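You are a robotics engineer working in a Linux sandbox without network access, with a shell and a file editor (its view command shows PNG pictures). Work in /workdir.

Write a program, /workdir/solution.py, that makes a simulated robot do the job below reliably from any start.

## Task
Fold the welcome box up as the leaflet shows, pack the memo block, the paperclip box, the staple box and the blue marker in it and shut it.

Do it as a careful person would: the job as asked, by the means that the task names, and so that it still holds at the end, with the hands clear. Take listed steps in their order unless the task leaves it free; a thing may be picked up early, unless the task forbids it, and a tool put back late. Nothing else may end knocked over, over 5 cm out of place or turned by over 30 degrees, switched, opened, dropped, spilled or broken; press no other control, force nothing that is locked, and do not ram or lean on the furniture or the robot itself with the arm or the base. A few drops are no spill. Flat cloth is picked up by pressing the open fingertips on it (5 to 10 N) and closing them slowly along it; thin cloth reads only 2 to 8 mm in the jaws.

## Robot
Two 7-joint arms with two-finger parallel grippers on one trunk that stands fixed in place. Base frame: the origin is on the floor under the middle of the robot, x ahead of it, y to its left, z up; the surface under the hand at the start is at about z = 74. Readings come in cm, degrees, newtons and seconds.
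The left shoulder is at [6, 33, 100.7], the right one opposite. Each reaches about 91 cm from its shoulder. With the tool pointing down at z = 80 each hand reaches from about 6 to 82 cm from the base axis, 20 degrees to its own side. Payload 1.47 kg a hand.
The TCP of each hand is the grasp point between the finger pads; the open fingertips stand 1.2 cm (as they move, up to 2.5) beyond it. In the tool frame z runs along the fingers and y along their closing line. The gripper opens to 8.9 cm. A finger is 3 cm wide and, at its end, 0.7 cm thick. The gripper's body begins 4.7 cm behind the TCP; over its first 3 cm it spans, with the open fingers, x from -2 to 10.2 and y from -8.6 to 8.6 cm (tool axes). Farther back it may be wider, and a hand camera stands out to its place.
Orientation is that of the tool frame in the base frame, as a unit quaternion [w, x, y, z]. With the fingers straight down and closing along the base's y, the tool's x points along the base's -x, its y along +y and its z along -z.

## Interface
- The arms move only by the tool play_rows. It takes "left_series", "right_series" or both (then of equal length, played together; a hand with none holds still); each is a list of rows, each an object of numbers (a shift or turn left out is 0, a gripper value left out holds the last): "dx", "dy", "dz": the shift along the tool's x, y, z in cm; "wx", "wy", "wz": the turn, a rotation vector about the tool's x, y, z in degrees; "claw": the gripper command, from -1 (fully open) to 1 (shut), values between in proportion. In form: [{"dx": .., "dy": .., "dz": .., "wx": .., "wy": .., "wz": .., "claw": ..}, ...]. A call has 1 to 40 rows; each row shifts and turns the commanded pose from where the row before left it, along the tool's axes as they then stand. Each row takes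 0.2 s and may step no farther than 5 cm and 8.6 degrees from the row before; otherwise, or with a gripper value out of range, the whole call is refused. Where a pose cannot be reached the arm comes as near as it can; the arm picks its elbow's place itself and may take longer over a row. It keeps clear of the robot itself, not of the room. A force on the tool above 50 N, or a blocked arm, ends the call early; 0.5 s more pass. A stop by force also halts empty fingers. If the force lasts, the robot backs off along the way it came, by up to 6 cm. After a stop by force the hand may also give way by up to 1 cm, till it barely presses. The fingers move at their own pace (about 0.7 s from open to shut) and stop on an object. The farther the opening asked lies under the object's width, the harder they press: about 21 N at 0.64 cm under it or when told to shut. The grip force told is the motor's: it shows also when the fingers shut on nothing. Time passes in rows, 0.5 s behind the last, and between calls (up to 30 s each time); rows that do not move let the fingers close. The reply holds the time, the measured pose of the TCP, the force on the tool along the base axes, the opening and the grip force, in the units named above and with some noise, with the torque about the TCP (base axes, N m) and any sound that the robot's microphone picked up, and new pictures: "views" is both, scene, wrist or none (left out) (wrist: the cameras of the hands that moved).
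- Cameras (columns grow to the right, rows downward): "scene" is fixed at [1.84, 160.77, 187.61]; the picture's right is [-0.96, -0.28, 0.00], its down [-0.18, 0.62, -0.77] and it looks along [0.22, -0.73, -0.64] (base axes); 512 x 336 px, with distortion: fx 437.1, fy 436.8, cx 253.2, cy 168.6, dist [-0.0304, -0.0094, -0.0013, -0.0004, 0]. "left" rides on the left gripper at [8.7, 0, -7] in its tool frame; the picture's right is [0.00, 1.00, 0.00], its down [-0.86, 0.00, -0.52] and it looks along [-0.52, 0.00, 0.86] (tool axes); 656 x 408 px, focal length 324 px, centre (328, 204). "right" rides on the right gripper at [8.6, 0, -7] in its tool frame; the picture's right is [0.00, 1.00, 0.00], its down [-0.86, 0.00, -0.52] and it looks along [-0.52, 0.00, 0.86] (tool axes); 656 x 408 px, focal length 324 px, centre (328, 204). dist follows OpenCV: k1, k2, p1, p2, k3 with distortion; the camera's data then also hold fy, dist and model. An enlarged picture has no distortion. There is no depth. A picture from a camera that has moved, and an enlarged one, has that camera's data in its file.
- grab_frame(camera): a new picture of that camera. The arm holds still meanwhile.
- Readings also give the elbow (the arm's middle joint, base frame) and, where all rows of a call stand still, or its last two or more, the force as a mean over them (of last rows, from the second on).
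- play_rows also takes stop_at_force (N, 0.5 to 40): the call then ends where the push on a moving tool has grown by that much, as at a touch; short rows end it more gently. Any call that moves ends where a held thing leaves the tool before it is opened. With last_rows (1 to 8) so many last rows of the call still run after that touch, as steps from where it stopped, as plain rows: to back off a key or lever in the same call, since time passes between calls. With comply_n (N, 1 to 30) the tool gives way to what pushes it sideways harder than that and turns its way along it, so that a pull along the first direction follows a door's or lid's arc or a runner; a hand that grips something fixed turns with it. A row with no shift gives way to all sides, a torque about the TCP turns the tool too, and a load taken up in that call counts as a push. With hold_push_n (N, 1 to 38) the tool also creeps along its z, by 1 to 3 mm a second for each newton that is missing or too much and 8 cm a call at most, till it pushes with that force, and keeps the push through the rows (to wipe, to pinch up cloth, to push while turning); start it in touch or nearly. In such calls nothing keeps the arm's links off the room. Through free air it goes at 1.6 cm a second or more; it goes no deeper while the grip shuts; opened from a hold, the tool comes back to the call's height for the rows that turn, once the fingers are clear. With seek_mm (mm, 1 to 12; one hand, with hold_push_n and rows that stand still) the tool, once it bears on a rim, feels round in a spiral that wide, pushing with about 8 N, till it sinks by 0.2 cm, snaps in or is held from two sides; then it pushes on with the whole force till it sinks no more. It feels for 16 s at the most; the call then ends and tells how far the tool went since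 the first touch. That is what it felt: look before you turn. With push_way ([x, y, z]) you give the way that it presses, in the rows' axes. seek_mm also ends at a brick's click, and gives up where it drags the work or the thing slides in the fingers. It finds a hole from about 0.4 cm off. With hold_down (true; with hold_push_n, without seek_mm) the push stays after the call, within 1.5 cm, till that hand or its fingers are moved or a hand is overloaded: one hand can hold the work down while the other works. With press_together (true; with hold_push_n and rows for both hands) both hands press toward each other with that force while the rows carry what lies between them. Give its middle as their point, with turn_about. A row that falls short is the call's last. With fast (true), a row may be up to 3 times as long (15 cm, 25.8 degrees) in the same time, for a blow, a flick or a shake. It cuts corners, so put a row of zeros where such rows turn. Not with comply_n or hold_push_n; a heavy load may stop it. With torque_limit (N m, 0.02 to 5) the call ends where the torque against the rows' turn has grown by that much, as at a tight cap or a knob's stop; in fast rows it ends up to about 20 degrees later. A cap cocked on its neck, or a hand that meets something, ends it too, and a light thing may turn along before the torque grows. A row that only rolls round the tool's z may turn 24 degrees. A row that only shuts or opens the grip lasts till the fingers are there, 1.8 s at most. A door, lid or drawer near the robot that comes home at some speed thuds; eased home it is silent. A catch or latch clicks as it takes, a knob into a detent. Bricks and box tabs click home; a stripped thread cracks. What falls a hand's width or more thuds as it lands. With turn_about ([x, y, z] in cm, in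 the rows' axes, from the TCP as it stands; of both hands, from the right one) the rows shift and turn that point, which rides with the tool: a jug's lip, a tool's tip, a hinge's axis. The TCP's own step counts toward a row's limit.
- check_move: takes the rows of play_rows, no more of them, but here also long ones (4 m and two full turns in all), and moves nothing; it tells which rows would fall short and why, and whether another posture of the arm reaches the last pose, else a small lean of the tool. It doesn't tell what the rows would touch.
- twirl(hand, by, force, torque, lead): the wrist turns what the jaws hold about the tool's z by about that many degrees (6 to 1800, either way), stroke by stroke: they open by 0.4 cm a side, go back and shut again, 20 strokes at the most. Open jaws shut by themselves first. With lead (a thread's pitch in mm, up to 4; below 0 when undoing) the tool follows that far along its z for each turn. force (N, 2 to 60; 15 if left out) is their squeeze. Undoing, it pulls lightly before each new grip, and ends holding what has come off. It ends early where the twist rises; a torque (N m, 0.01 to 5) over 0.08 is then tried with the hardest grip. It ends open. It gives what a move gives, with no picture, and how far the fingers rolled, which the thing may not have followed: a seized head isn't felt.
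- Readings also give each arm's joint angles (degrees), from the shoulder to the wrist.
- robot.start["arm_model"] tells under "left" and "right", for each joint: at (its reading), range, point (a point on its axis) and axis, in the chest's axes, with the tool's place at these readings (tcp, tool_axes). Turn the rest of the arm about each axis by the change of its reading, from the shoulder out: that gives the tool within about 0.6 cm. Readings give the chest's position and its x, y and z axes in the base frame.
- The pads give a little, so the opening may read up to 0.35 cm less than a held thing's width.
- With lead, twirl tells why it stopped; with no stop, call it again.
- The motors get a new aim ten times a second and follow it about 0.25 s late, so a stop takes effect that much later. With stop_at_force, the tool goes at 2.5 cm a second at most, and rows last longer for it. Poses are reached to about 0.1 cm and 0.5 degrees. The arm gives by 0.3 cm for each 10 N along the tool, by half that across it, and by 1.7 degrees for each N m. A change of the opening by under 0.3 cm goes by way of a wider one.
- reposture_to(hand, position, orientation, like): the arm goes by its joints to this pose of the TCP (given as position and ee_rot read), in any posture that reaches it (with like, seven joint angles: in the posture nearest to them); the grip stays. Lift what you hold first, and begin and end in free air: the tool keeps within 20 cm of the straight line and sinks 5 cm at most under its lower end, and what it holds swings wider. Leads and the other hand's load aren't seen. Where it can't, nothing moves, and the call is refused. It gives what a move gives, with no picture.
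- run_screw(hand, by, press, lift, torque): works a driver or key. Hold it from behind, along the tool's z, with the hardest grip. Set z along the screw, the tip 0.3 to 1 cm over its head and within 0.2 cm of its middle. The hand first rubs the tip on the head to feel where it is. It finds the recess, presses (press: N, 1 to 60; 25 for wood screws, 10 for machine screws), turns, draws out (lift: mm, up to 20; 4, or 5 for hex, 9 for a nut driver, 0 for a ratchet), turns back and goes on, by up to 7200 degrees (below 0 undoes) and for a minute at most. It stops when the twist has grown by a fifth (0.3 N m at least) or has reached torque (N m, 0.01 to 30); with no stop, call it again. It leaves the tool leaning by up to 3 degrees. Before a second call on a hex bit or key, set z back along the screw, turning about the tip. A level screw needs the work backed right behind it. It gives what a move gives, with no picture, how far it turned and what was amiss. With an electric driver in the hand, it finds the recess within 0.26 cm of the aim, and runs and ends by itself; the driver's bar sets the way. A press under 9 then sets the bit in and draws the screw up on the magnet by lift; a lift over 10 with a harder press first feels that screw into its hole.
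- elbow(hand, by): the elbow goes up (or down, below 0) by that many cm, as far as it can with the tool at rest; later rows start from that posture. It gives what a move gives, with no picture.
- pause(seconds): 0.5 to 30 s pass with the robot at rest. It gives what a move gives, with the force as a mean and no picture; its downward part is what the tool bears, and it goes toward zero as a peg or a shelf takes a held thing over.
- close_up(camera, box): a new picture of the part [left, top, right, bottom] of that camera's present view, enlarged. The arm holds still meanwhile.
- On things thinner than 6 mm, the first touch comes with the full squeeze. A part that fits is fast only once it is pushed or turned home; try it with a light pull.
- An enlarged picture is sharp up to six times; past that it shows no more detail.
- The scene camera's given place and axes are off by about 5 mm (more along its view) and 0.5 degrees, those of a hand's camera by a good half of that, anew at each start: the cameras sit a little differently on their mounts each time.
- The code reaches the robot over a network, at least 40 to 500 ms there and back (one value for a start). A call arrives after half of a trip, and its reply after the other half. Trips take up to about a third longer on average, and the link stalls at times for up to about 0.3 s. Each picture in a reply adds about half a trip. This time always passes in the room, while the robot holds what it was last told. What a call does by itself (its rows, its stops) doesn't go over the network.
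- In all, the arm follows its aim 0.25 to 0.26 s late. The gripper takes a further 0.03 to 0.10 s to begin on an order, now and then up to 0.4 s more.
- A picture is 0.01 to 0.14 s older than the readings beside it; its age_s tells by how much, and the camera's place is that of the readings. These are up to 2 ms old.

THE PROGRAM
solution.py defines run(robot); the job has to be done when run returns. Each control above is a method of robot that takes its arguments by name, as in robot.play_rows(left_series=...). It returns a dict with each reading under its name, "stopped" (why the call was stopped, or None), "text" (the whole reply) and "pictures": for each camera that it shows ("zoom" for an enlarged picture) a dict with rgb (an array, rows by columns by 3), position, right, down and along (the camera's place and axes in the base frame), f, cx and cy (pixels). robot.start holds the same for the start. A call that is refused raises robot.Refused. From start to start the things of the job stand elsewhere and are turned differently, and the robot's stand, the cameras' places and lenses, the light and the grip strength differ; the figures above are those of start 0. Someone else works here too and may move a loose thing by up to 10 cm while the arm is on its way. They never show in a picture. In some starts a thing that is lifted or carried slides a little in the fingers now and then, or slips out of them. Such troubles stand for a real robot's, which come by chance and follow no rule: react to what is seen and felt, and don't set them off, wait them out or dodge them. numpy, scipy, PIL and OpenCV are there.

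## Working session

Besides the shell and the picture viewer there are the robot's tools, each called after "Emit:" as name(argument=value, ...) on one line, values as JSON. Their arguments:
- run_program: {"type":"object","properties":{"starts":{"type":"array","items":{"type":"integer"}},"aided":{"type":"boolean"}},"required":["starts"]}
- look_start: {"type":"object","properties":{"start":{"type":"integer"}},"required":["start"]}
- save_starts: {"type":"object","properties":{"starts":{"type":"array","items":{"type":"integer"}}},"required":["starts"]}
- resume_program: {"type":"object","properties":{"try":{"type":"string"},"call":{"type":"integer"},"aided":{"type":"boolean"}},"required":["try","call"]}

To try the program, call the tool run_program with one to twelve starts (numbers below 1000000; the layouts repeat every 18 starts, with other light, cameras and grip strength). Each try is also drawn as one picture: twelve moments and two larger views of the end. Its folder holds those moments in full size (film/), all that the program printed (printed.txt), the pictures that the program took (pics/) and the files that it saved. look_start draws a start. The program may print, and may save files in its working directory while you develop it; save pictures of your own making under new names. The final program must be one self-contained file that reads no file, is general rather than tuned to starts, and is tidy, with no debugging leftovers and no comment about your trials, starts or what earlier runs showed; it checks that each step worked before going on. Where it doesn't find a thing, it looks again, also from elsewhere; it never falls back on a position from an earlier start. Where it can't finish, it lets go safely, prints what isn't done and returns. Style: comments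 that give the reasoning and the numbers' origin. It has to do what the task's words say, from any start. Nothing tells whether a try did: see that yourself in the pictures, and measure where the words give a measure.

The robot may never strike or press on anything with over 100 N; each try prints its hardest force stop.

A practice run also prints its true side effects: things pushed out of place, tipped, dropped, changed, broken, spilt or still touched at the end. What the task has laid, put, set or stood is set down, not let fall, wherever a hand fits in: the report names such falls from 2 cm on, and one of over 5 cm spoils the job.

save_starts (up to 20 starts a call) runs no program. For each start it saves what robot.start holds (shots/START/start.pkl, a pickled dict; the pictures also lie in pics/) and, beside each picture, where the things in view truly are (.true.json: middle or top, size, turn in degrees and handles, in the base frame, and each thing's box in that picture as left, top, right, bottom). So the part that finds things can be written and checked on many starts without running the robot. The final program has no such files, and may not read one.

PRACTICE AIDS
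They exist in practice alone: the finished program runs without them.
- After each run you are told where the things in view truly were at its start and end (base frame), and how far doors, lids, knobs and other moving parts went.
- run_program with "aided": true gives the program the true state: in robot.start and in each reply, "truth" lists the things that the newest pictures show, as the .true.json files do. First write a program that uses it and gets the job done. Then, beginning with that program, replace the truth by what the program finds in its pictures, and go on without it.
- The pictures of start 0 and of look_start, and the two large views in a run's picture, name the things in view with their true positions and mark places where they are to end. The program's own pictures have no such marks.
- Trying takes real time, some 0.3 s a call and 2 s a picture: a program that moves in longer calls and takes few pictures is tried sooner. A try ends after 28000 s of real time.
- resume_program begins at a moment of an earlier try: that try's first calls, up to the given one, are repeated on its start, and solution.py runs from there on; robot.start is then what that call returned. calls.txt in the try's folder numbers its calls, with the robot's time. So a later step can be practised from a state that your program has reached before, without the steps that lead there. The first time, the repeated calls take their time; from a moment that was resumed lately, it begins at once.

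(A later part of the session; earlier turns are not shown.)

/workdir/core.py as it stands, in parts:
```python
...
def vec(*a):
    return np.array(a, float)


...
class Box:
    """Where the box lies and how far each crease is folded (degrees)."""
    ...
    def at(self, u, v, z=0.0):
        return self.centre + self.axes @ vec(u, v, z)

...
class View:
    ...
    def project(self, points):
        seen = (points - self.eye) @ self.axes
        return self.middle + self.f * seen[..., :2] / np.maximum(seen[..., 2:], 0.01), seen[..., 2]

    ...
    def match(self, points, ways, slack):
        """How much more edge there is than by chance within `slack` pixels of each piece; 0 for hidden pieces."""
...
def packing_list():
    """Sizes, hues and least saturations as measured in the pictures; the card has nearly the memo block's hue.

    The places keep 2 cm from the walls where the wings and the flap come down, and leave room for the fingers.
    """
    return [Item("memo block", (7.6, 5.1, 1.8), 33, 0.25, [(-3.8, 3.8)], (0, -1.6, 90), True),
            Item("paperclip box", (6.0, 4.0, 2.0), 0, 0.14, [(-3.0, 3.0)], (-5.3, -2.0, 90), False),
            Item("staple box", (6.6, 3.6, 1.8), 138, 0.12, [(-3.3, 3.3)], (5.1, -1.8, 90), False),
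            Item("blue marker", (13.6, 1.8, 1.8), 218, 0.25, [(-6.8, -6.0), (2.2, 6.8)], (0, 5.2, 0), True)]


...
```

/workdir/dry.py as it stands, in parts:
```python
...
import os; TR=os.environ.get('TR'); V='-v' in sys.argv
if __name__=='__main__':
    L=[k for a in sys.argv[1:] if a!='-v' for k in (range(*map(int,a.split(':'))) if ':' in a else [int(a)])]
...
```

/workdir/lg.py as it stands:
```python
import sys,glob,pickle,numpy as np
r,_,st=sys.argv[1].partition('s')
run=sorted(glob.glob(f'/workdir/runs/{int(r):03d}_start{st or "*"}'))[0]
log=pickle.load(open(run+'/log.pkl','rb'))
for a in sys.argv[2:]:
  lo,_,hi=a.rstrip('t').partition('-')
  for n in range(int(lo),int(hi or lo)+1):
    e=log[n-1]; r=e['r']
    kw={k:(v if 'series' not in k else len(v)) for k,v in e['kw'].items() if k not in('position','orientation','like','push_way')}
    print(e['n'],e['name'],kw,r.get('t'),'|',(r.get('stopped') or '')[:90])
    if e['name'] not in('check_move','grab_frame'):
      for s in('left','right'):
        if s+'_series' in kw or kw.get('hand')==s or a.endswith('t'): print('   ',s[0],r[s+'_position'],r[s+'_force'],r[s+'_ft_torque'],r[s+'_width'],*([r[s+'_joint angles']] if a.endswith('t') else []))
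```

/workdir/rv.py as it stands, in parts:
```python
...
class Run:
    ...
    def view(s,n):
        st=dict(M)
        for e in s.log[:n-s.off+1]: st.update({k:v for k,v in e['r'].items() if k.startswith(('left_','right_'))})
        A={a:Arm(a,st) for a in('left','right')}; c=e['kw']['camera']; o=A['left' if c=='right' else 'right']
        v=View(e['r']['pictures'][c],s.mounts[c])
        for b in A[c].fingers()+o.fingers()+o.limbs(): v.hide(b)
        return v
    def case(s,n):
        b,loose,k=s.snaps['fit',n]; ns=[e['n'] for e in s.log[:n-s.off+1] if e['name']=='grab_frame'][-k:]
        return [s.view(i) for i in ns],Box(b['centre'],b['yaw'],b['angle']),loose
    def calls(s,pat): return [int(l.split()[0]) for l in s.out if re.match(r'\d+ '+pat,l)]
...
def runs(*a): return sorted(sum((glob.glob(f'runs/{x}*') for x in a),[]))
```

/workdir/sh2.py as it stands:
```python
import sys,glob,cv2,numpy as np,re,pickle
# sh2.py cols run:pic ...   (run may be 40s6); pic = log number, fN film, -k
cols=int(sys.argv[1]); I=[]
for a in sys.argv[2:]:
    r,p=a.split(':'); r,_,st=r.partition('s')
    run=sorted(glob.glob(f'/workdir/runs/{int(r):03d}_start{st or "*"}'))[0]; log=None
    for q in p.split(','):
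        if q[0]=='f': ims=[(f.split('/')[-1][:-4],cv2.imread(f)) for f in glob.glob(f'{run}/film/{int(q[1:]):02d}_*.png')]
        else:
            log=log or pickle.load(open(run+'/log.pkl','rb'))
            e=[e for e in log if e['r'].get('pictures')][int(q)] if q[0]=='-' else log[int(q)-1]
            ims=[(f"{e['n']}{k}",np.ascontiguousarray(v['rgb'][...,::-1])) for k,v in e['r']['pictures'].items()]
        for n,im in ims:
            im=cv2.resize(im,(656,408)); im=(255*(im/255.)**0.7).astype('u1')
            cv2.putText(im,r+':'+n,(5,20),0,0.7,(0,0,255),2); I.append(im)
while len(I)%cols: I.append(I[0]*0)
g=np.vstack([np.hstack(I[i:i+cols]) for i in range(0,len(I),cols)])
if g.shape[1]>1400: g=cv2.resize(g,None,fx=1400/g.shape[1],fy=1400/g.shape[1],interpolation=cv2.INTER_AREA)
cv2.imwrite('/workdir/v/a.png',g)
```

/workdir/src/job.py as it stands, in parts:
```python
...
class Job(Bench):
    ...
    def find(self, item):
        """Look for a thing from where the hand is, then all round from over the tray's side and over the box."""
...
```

```bash
cd /workdir && cat > t9.py <<'E'
from rv import *
import multiprocessing as mp
def one(d):
    R=Run(d); o=d[5:]
    for n in R.calls('shut ')[:1]:
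        V,b,loose=R.case(n); b=Box(b.centre,b.yaw)
        for it in packing_list():
            it.dbg=None; f=it.find(V[-1],b.centre,10); o+=f" {it.name[:4]} {f} {it.dbg and np.round(it.dbg,2)}"
        hsv=cv2.cvtColor(V[-1].rgb/255,cv2.COLOR_RGB2HSV); px=V[-1].project(np.array([b.at(u,v,5.5) for u in(-5,0,5) for v in(-5,0,5)]))[0].astype(int)
        o+=' lid hsv '+str(np.median(hsv[px[:,1].clip(0,407),px[:,0].clip(0,655)],0))
    for l in R.out:
        m=re.match(r' +(\d+) memo block \[(\S+)',l)
        if m and 'False' in l: k=int(m[1]); sc=m[2]
    try:
        v=R.view(k); t=R.TT[k-1]['memo block']; px=v.project(vec(*t['centre'][:2],76.2)+np.array([(a,c,0) for a in(-1,0,1) for c in(-1,0,1)]))[0].astype(int)
        o+=' memo hsv '+str(np.median(cv2.cvtColor(v.rgb/255,cv2.COLOR_RGB2HSV)[px[:,1],px[:,0]],0))+' '+sc
    except Exception as e: pass
    return o
if __name__=='__main__':
    for o in mp.Pool(2).imap(one,runs('053','054','055')): print(o,flush=True)
E
OMP_NUM_THREADS=1 python3 t9.py; python3 sh2.py 3 55s7:507,508 55s39:669 55s26:74,118 55s19:146
```

```text
053_start15 memo False None pape False None stap False None blue False None lid hsv [175.86   0.06   0.64] memo hsv [34.05  0.6   0.7 ] 0.96
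053_start8 memo False None pape False None stap False None blue False None lid hsv [170.     0.04   0.5 ] memo hsv [32.08  0.6   0.68] 0.95
054_start18 memo False None pape False None stap False None blue False None lid hsv [174.15   0.03   0.75] memo hsv [34.43  0.55  0.8 ] 0.96
054_start21 memo False None pape False None stap False None blue False None lid hsv [140.     0.03   0.6 ] memo hsv [32.16  0.62  0.6 ] 0.95
054_start24 memo False None pape False None stap True [0.33 0.82] blue False None lid hsv [69.23  0.07  0.69] memo hsv [32.67  0.67  0.58] 0.95
054_start25 memo False None pape False None stap False None blue False None lid hsv [120.     0.05   0.38] memo hsv [33.    0.71  0.44] 0.95
054_start27 memo True [0.95 0.98] pape True [0.61 0.98] stap True [0.65 0.94] blue True [0.93 0.93] lid hsv [84.    0.08  0.47] memo hsv [35.05  0.59  0.74] 0.95
054_start28 memo False None pape False None stap False None blue False None lid hsv [120.     0.03   0.56] memo hsv [32.14  0.64  0.55] 0.94
054_start29 memo False None pape False None stap False None blue False None lid hsv [175.5    0.07   0.58] memo hsv [33.8   0.64  0.42] 0.95
054_start31 memo False None pape False None stap False None blue False None lid hsv [180.     0.07   0.6 ] memo hsv [33.83  0.57  0.64] 0.97
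054_start34 memo False None pape False None stap False None blue False None lid hsv [167.59   0.07   0.47] memo hsv [34.07  0.63  0.48] 0.96
054_start35 memo False None pape False None stap False None blue False None lid hsv [203.08   0.09   0.57] memo hsv [33.25  0.57  0.58] 0.96
055_start19 memo True [0.94 0.98] pape True [0.64 0.97] stap True [0.62 0.97] blue True [0.93 0.93] lid hsv [150.     0.03   0.47] memo hsv [33.08  0.58  0.71] 0.95
055_start20
055_start22
055_start23 memo False None pape False None stap False None blue False None lid hsv [172.94   0.03   0.53] memo hsv [32.54  0.6   0.78] 0.94
055_start26
055_start30 memo False None pape False None stap False None blue False None lid hsv [75.    0.05  0.5 ] memo hsv [33.33  0.67  0.53] 0.94
055_start32 memo False None pape False None stap False None blue False None lid hsv [168.     0.03   0.57] memo hsv [32.9   0.62  0.58] 0.96
055_start33 memo False None pape False None stap False None blue False None lid hsv [174.     0.05   0.71] memo hsv [34.37  0.6   0.67] 0.96
055_start39 memo False None pape False None stap True [0.52 0.82] blue False None lid hsv [60.    0.08  0.78] memo hsv [33.08  0.64  0.67] 0.95
055_start42 memo False None pape False None stap False None blue False None lid hsv [60.    0.04  0.61] memo hsv [31.49  0.66  0.6 ] 0.95
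055_start52
055_start7 memo False None pape False None stap True [0.58 0.69] blue False None lid hsv [55.71  0.1   0.55] memo hsv [31.86  0.69  0.59] 0.95
```

View /workdir/v/a.png

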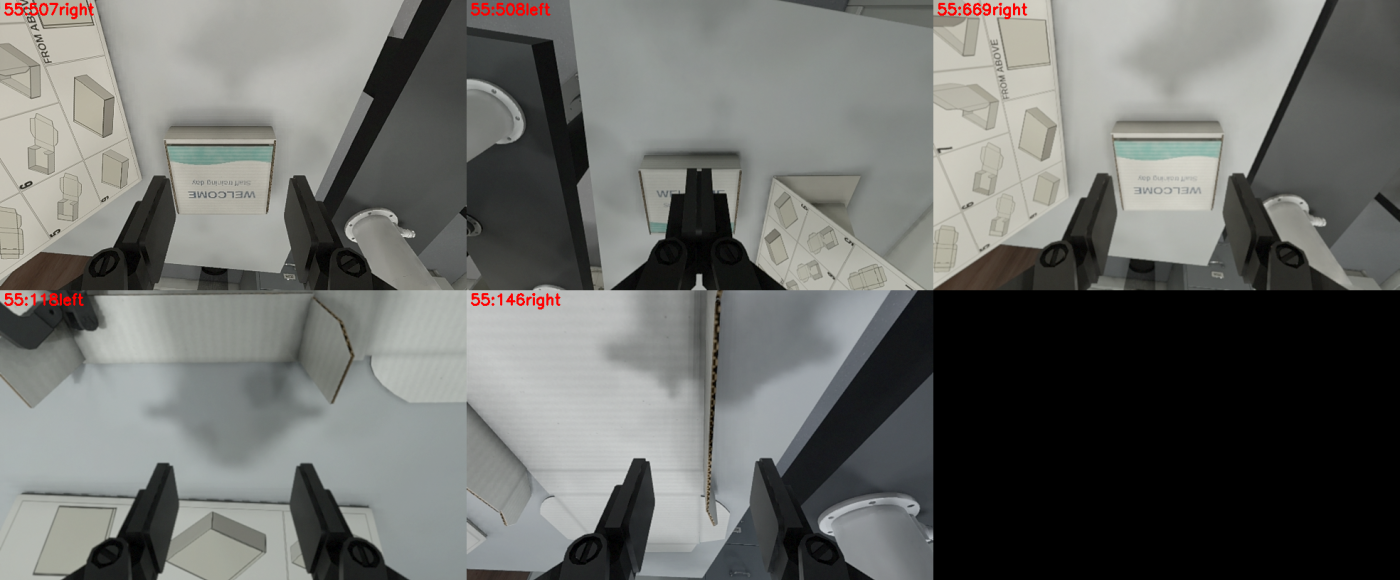

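```bash
cd /workdir && sed -n '/fold the side/,$p' runs/055_start26/out.txt | sed -E 's/ +/ /g' | cut -c1-150 | head -32; python3 t5.py 055_start26 055_start20 055_start23 054_start29 054_start35 | cut -c1-230 | head -30; python3 lg.py 55s20 50-54t 83t | cut -c1-170; sed -n '/^def skel/,$p' kin.py
```

```text
== 30 fold the side walls [68s]
36 go<hop<steady 698:0.94/306:0.95/681:0.94 err[-0.01 -0.03] 0.4
 check 44 right hand would fall short: row 3 (row 3: the arm would meet the other arm; short by 0.8 cm and 8.0 degrees; another posture of the arm rea
TROUBLE 44 the right arm can't reach its work | ['fold_sides', 'fold_side', 'go', 'travel']
52 survey 635:0.92/755:0.96 err[-0.01 0.06] 0.4
60 go<hop<steady 753:0.96/644:0.92/286:0.97 err[-0. 0.03] 0.4
70 go<fold_side<fold_sides 581:0.90/171:0.99 err[-0.1 0.11] 0.2
TROUBLE 75 the fingers missed the far side's edge | ['fold_sides', 'fold_side', 'swing_up', 'require']
87 survey 671:0.91/754:0.95 err[ 0.07 -0.03] -0.1 FFE=0(0)
95 go<hop<steady 753:0.96/721:0.91/306:0.98 err[ 0.07 -0.06] -0.1 FS=1(1) FFE=-1(0) FBE=-0(0)
105 go<fold_side<fold_sides 624:0.88/175:0.95 err[-0.03 0.06] -0.2 FS=-1(1) FFE=-2(0) FBE=0(0)
118 check<fold_side<fold_sides 295:0.33 err[ 0.49 -0.25] 2.4 FS=110(160) FFE=-25(-78) FBE=-23(-78) REJECTED
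TROUBLE 118 the box isn't where it was | ['fold_sides', 'fold_side', 'check', 'see', 'require']
130 survey 847:0.92/835:0.95 err[0.04 0.02] -0.1 FFE=-48(-44) FBE=-48(-44)
 place [1.5 4. ] 10 home [-0.83 0.91] 15
138 go<hop<bring 816:0.94/314:0.94/740:0.96 err[0.02 0.02] -0.1 FS=96(96) FFE=-45(-44) FBE=-45(-44)
148 hop<steady<fold_sides 328:0.93/693:0.95 err[-0.04 -0.05] 0.4 FS=91(90) FFE=-43(-44) FBE=-45(-44)
 check 156 right hand would fall short: row 3 (row 3: the arm would meet the other arm; short by 0.5 cm and 6.0 degrees; another posture of the arm re
TROUBLE 156 the right arm can't reach its work | ['fold_sides', 'fold_side', 'go', 'travel']
165 survey 810:0.92/839:0.93 err[0.05 0.02] 0.3 FS=97(90) FFE=-51(-44) FBE=-50(-44)
 place [0. 4.] 5 home [-1.98 4.84] 21
173 go<hop<bring 818:0.94/377:0.95/769:0.95 err[0.06 0.05] 0.3 FS=90(90) FFE=-45(-44) FBE=-45(-44)
183 hop<steady<fold_sides 325:0.92/767:0.94 err[ 0.02 -0.05] 0.5 FS=91(90) FFE=-46(-44) FBE=-43(-44)
 check 191 right hand would fall short: row 3 (row 3: the arm would meet the other arm; short by 0.8 cm and 8.0 degrees; another posture of the arm re
TROUBLE 191 the right arm can't reach its work | ['fold_sides', 'fold_side', 'go', 'travel']
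199 survey 817:0.93/842:0.94 err[-0.01 0.05] 0.5 FS=94(90) FFE=-49(-44) FBE=-48(-44)
 place [4.5 4. ] -20 home [ 0.4 10.31] 1
207 go<hop<bring 817:0.95/373:0.97/765:0.95 err[0.02 0.01] 0.6 FS=90(90) FFE=-45(-44) FBE=-44(-44)
218 hop<steady<fold_sides 323:0.94/769:0.95 err[-0.04 -0. ] 0.2 FS=91(90) FFE=-47(-44) FBE=-43(-44)
 check 226 right hand would fall short: row 3 (row 3: the arm would meet the other arm; short by 0.8 cm and 8.0 degrees; another posture of the arm re
TROUBLE 226 the right arm can't reach its work | ['fold_sides', 'fold_side', 'go', 'travel']
GAVE UP
start26 44 right BAD row 3 (row 3: the arm would meet the other arm; short by 0.8  (np.float64(11.7), 'W', 'sh') (np.float64(40.3), 'wrist', 'up') [-12.   11.8   9.6 142.6  39.   43.9  35.7]
start26 156 right BAD row 3 (row 3: the arm would meet the other arm; short by 0.5  (np.float64(15.2), 'W', 'sh') (np.float64(40.3), 'wrist', 'up') [-12.2   6.1   7.6 150.8  49.8  38.7  38. ]
start26 191 right BAD row 3 (row 3: the arm would meet the other arm; short by 0.8  (np.float64(13.6), 'W', 'sh') (np.float64(40.3), 'wrist', 'up') [-17.    5.2   4.5 151.9  49.3  39.8  35.7]
start26 226 right BAD row 3 (row 3: the arm would meet the other arm; short by 0.8  (np.float64(13.1), 'W', 'sh') (np.float64(39.2), 'wrist', 'up') [-29.6  18.6  13.7 132.3  27.1  49.5  35.3]
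start23 305 right ok (np.float64(15.7), 'W', 'wrist') (np.float64(36.6), 'wrist', 'sh/up') [ -5.2   6.7   4.1 149.1  42.2  31.9  48.9]
start29 44 right ok (np.float64(15.2), 'W', 'sh') (np.float64(40.4), 'wrist', 'up') [-10.   14.   10.  139.5  40.3  42.7  39.4]
start29 208 right ok (np.float64(14.5), 'W', 'wrist') (np.float64(38.4), 'wrist', 'sh/up') [-15.4  15.3   4.  135.5  27.7  41.9  39.9]
start29 397 right ok (np.float64(61.4), 'f0', 'up') (np.float64(15.4), 'wrist', 'sh') [-38.2 -15.4   2.1 116.1   0.4  79.2  77. ]
start35 212 right ok (np.float64(14.8), 'W', 'wrist') (np.float64(38.5), 'wrist', 'up') [-16.5  13.9   3.5 137.8  30.7  39.5  44.2]
start35 320 left ok (np.float64(38.1), 'foot2', 'h+5') (np.float64(15.7), 'wrist', 'sh') [38.2 47.3 14.8 90.5 27.9 30.1 96.5]
50 play_rows {'right_series': 19, 'hold_push_n': 9.0} 90.8 | 
    l [41.97, 26.35, 76.56] [-1.8, -2.8, 35.6] [0.11, 0.08, 0.4] 6.91 [-8.2, 10.1, 6.4, 145.2, 48.2, 39.4, 39.5]
    r [23.78, 19.5, 76.17] [-9.6, 0.6, 2.0] [-0.06, 0.12, -0.09] 5.95 [51.1, 35.1, 21.4, 107.3, -16.0, 41.0, 87.6]
51 play_rows {'right_series': 14, 'hold_push_n': 9.0} 94.4 | 
    l [42.01, 26.36, 76.56] [-0.5, -2.8, 34.9] [0.1, 0.03, 0.53] 6.91 [-8.2, 10.1, 6.5, 145.2, 48.5, 39.2, 39.5]
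    r [24.73, 19.34, 78.32] [-8.6, -1.2, 0.5] [0.01, 0.06, 0.11] 5.95 [64.9, 30.5, 10.8, 109.1, -32.3, 42.8, 105.0]
52 play_rows {'right_series': 2} 96.7 | 
    l [42.01, 26.35, 76.55] [0.0, -2.5, 34.5] [0.12, 0.04, 0.48] 6.96 [-8.2, 10.0, 6.5, 145.3, 48.6, 39.2, 39.4]
    r [24.47, 19.49, 78.15] [-3.3, 2.8, -1.0] [0.04, 0.04, -0.02] 7.93 [65.0, 30.7, 10.9, 109.2, -32.1, 42.4, 104.9]
53 play_rows {'right_series': 4} 98.3 | 
    l [42.01, 26.35, 76.55] [-0.7, -2.3, 34.0] [0.09, 0.03, 0.47] 6.96 [-8.2, 10.0, 6.5, 145.3, 48.5, 39.2, 39.4]
    r [24.26, 19.45, 82.85] [-0.5, -0.7, 0.0] [0.03, 0.01, 0.01] 7.93 [64.9, 25.5, 12.1, 108.6, -29.5, 48.0, 103.4]
54 play_rows {'right_series': 2} 99.3 | 
    l [42.01, 26.35, 76.55] [-0.9, -2.7, 35.3] [0.07, 0.0, 0.48] 6.96 [-8.2, 10.0, 6.5, 145.3, 48.5, 39.2, 39.4]
    r [24.22, 19.42, 82.85] [-0.2, -0.1, -0.3] [0.03, -0.03, -0.01] 7.93 [64.9, 25.5, 12.1, 108.7, -29.5, 48.1, 103.4]
83 play_rows {'right_series': 5} 143.9 | 
    l [42.03, 26.78, 76.53] [-2.9, -1.6, 37.4] [0.13, 0.16, 0.34] 6.99 [-7.5, 10.1, 5.0, 145.2, 49.1, 39.6, 38.6]
    r [22.79, 19.53, 81.3] [0.0, 0.5, -0.5] [-0.01, 0.0, 0.0] 6.01 [63.7, 26.9, 14.2, 109.3, -28.9, 46.4, 102.6]
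def skel(k,q):
    p,R,P,A=k.fk(q)
    d=P[4]-P[3]; f=P[4]-A[4]*(d@A[4])
    return dict(base=(P[0]-[0,0,27],P[0]),upper=(P[0],P[2]),elbow=(P[3],f),fore=(f,P[4]),wrist=(P[4],p-24.7*R[:,2]),hand=(p-24.7*R[:,2],p-5*R[:,2]),cam=(p+R@[3,0,-12],p+R@[8.7,0,-7]),
       grip=(p+R@[0,-5,-5],p+R@[0,5,-5]))
T=np.linspace(0,1,12)[:,None]
def gaps(a,b):
    return sorted((np.linalg.norm((x0+T*(x1-x0))[:,None]-(y0+T*(y1-y0))[None],axis=2).min(),m,n) for m,(x0,x1) in a.items() for n,(y0,y1) in b.items())
```

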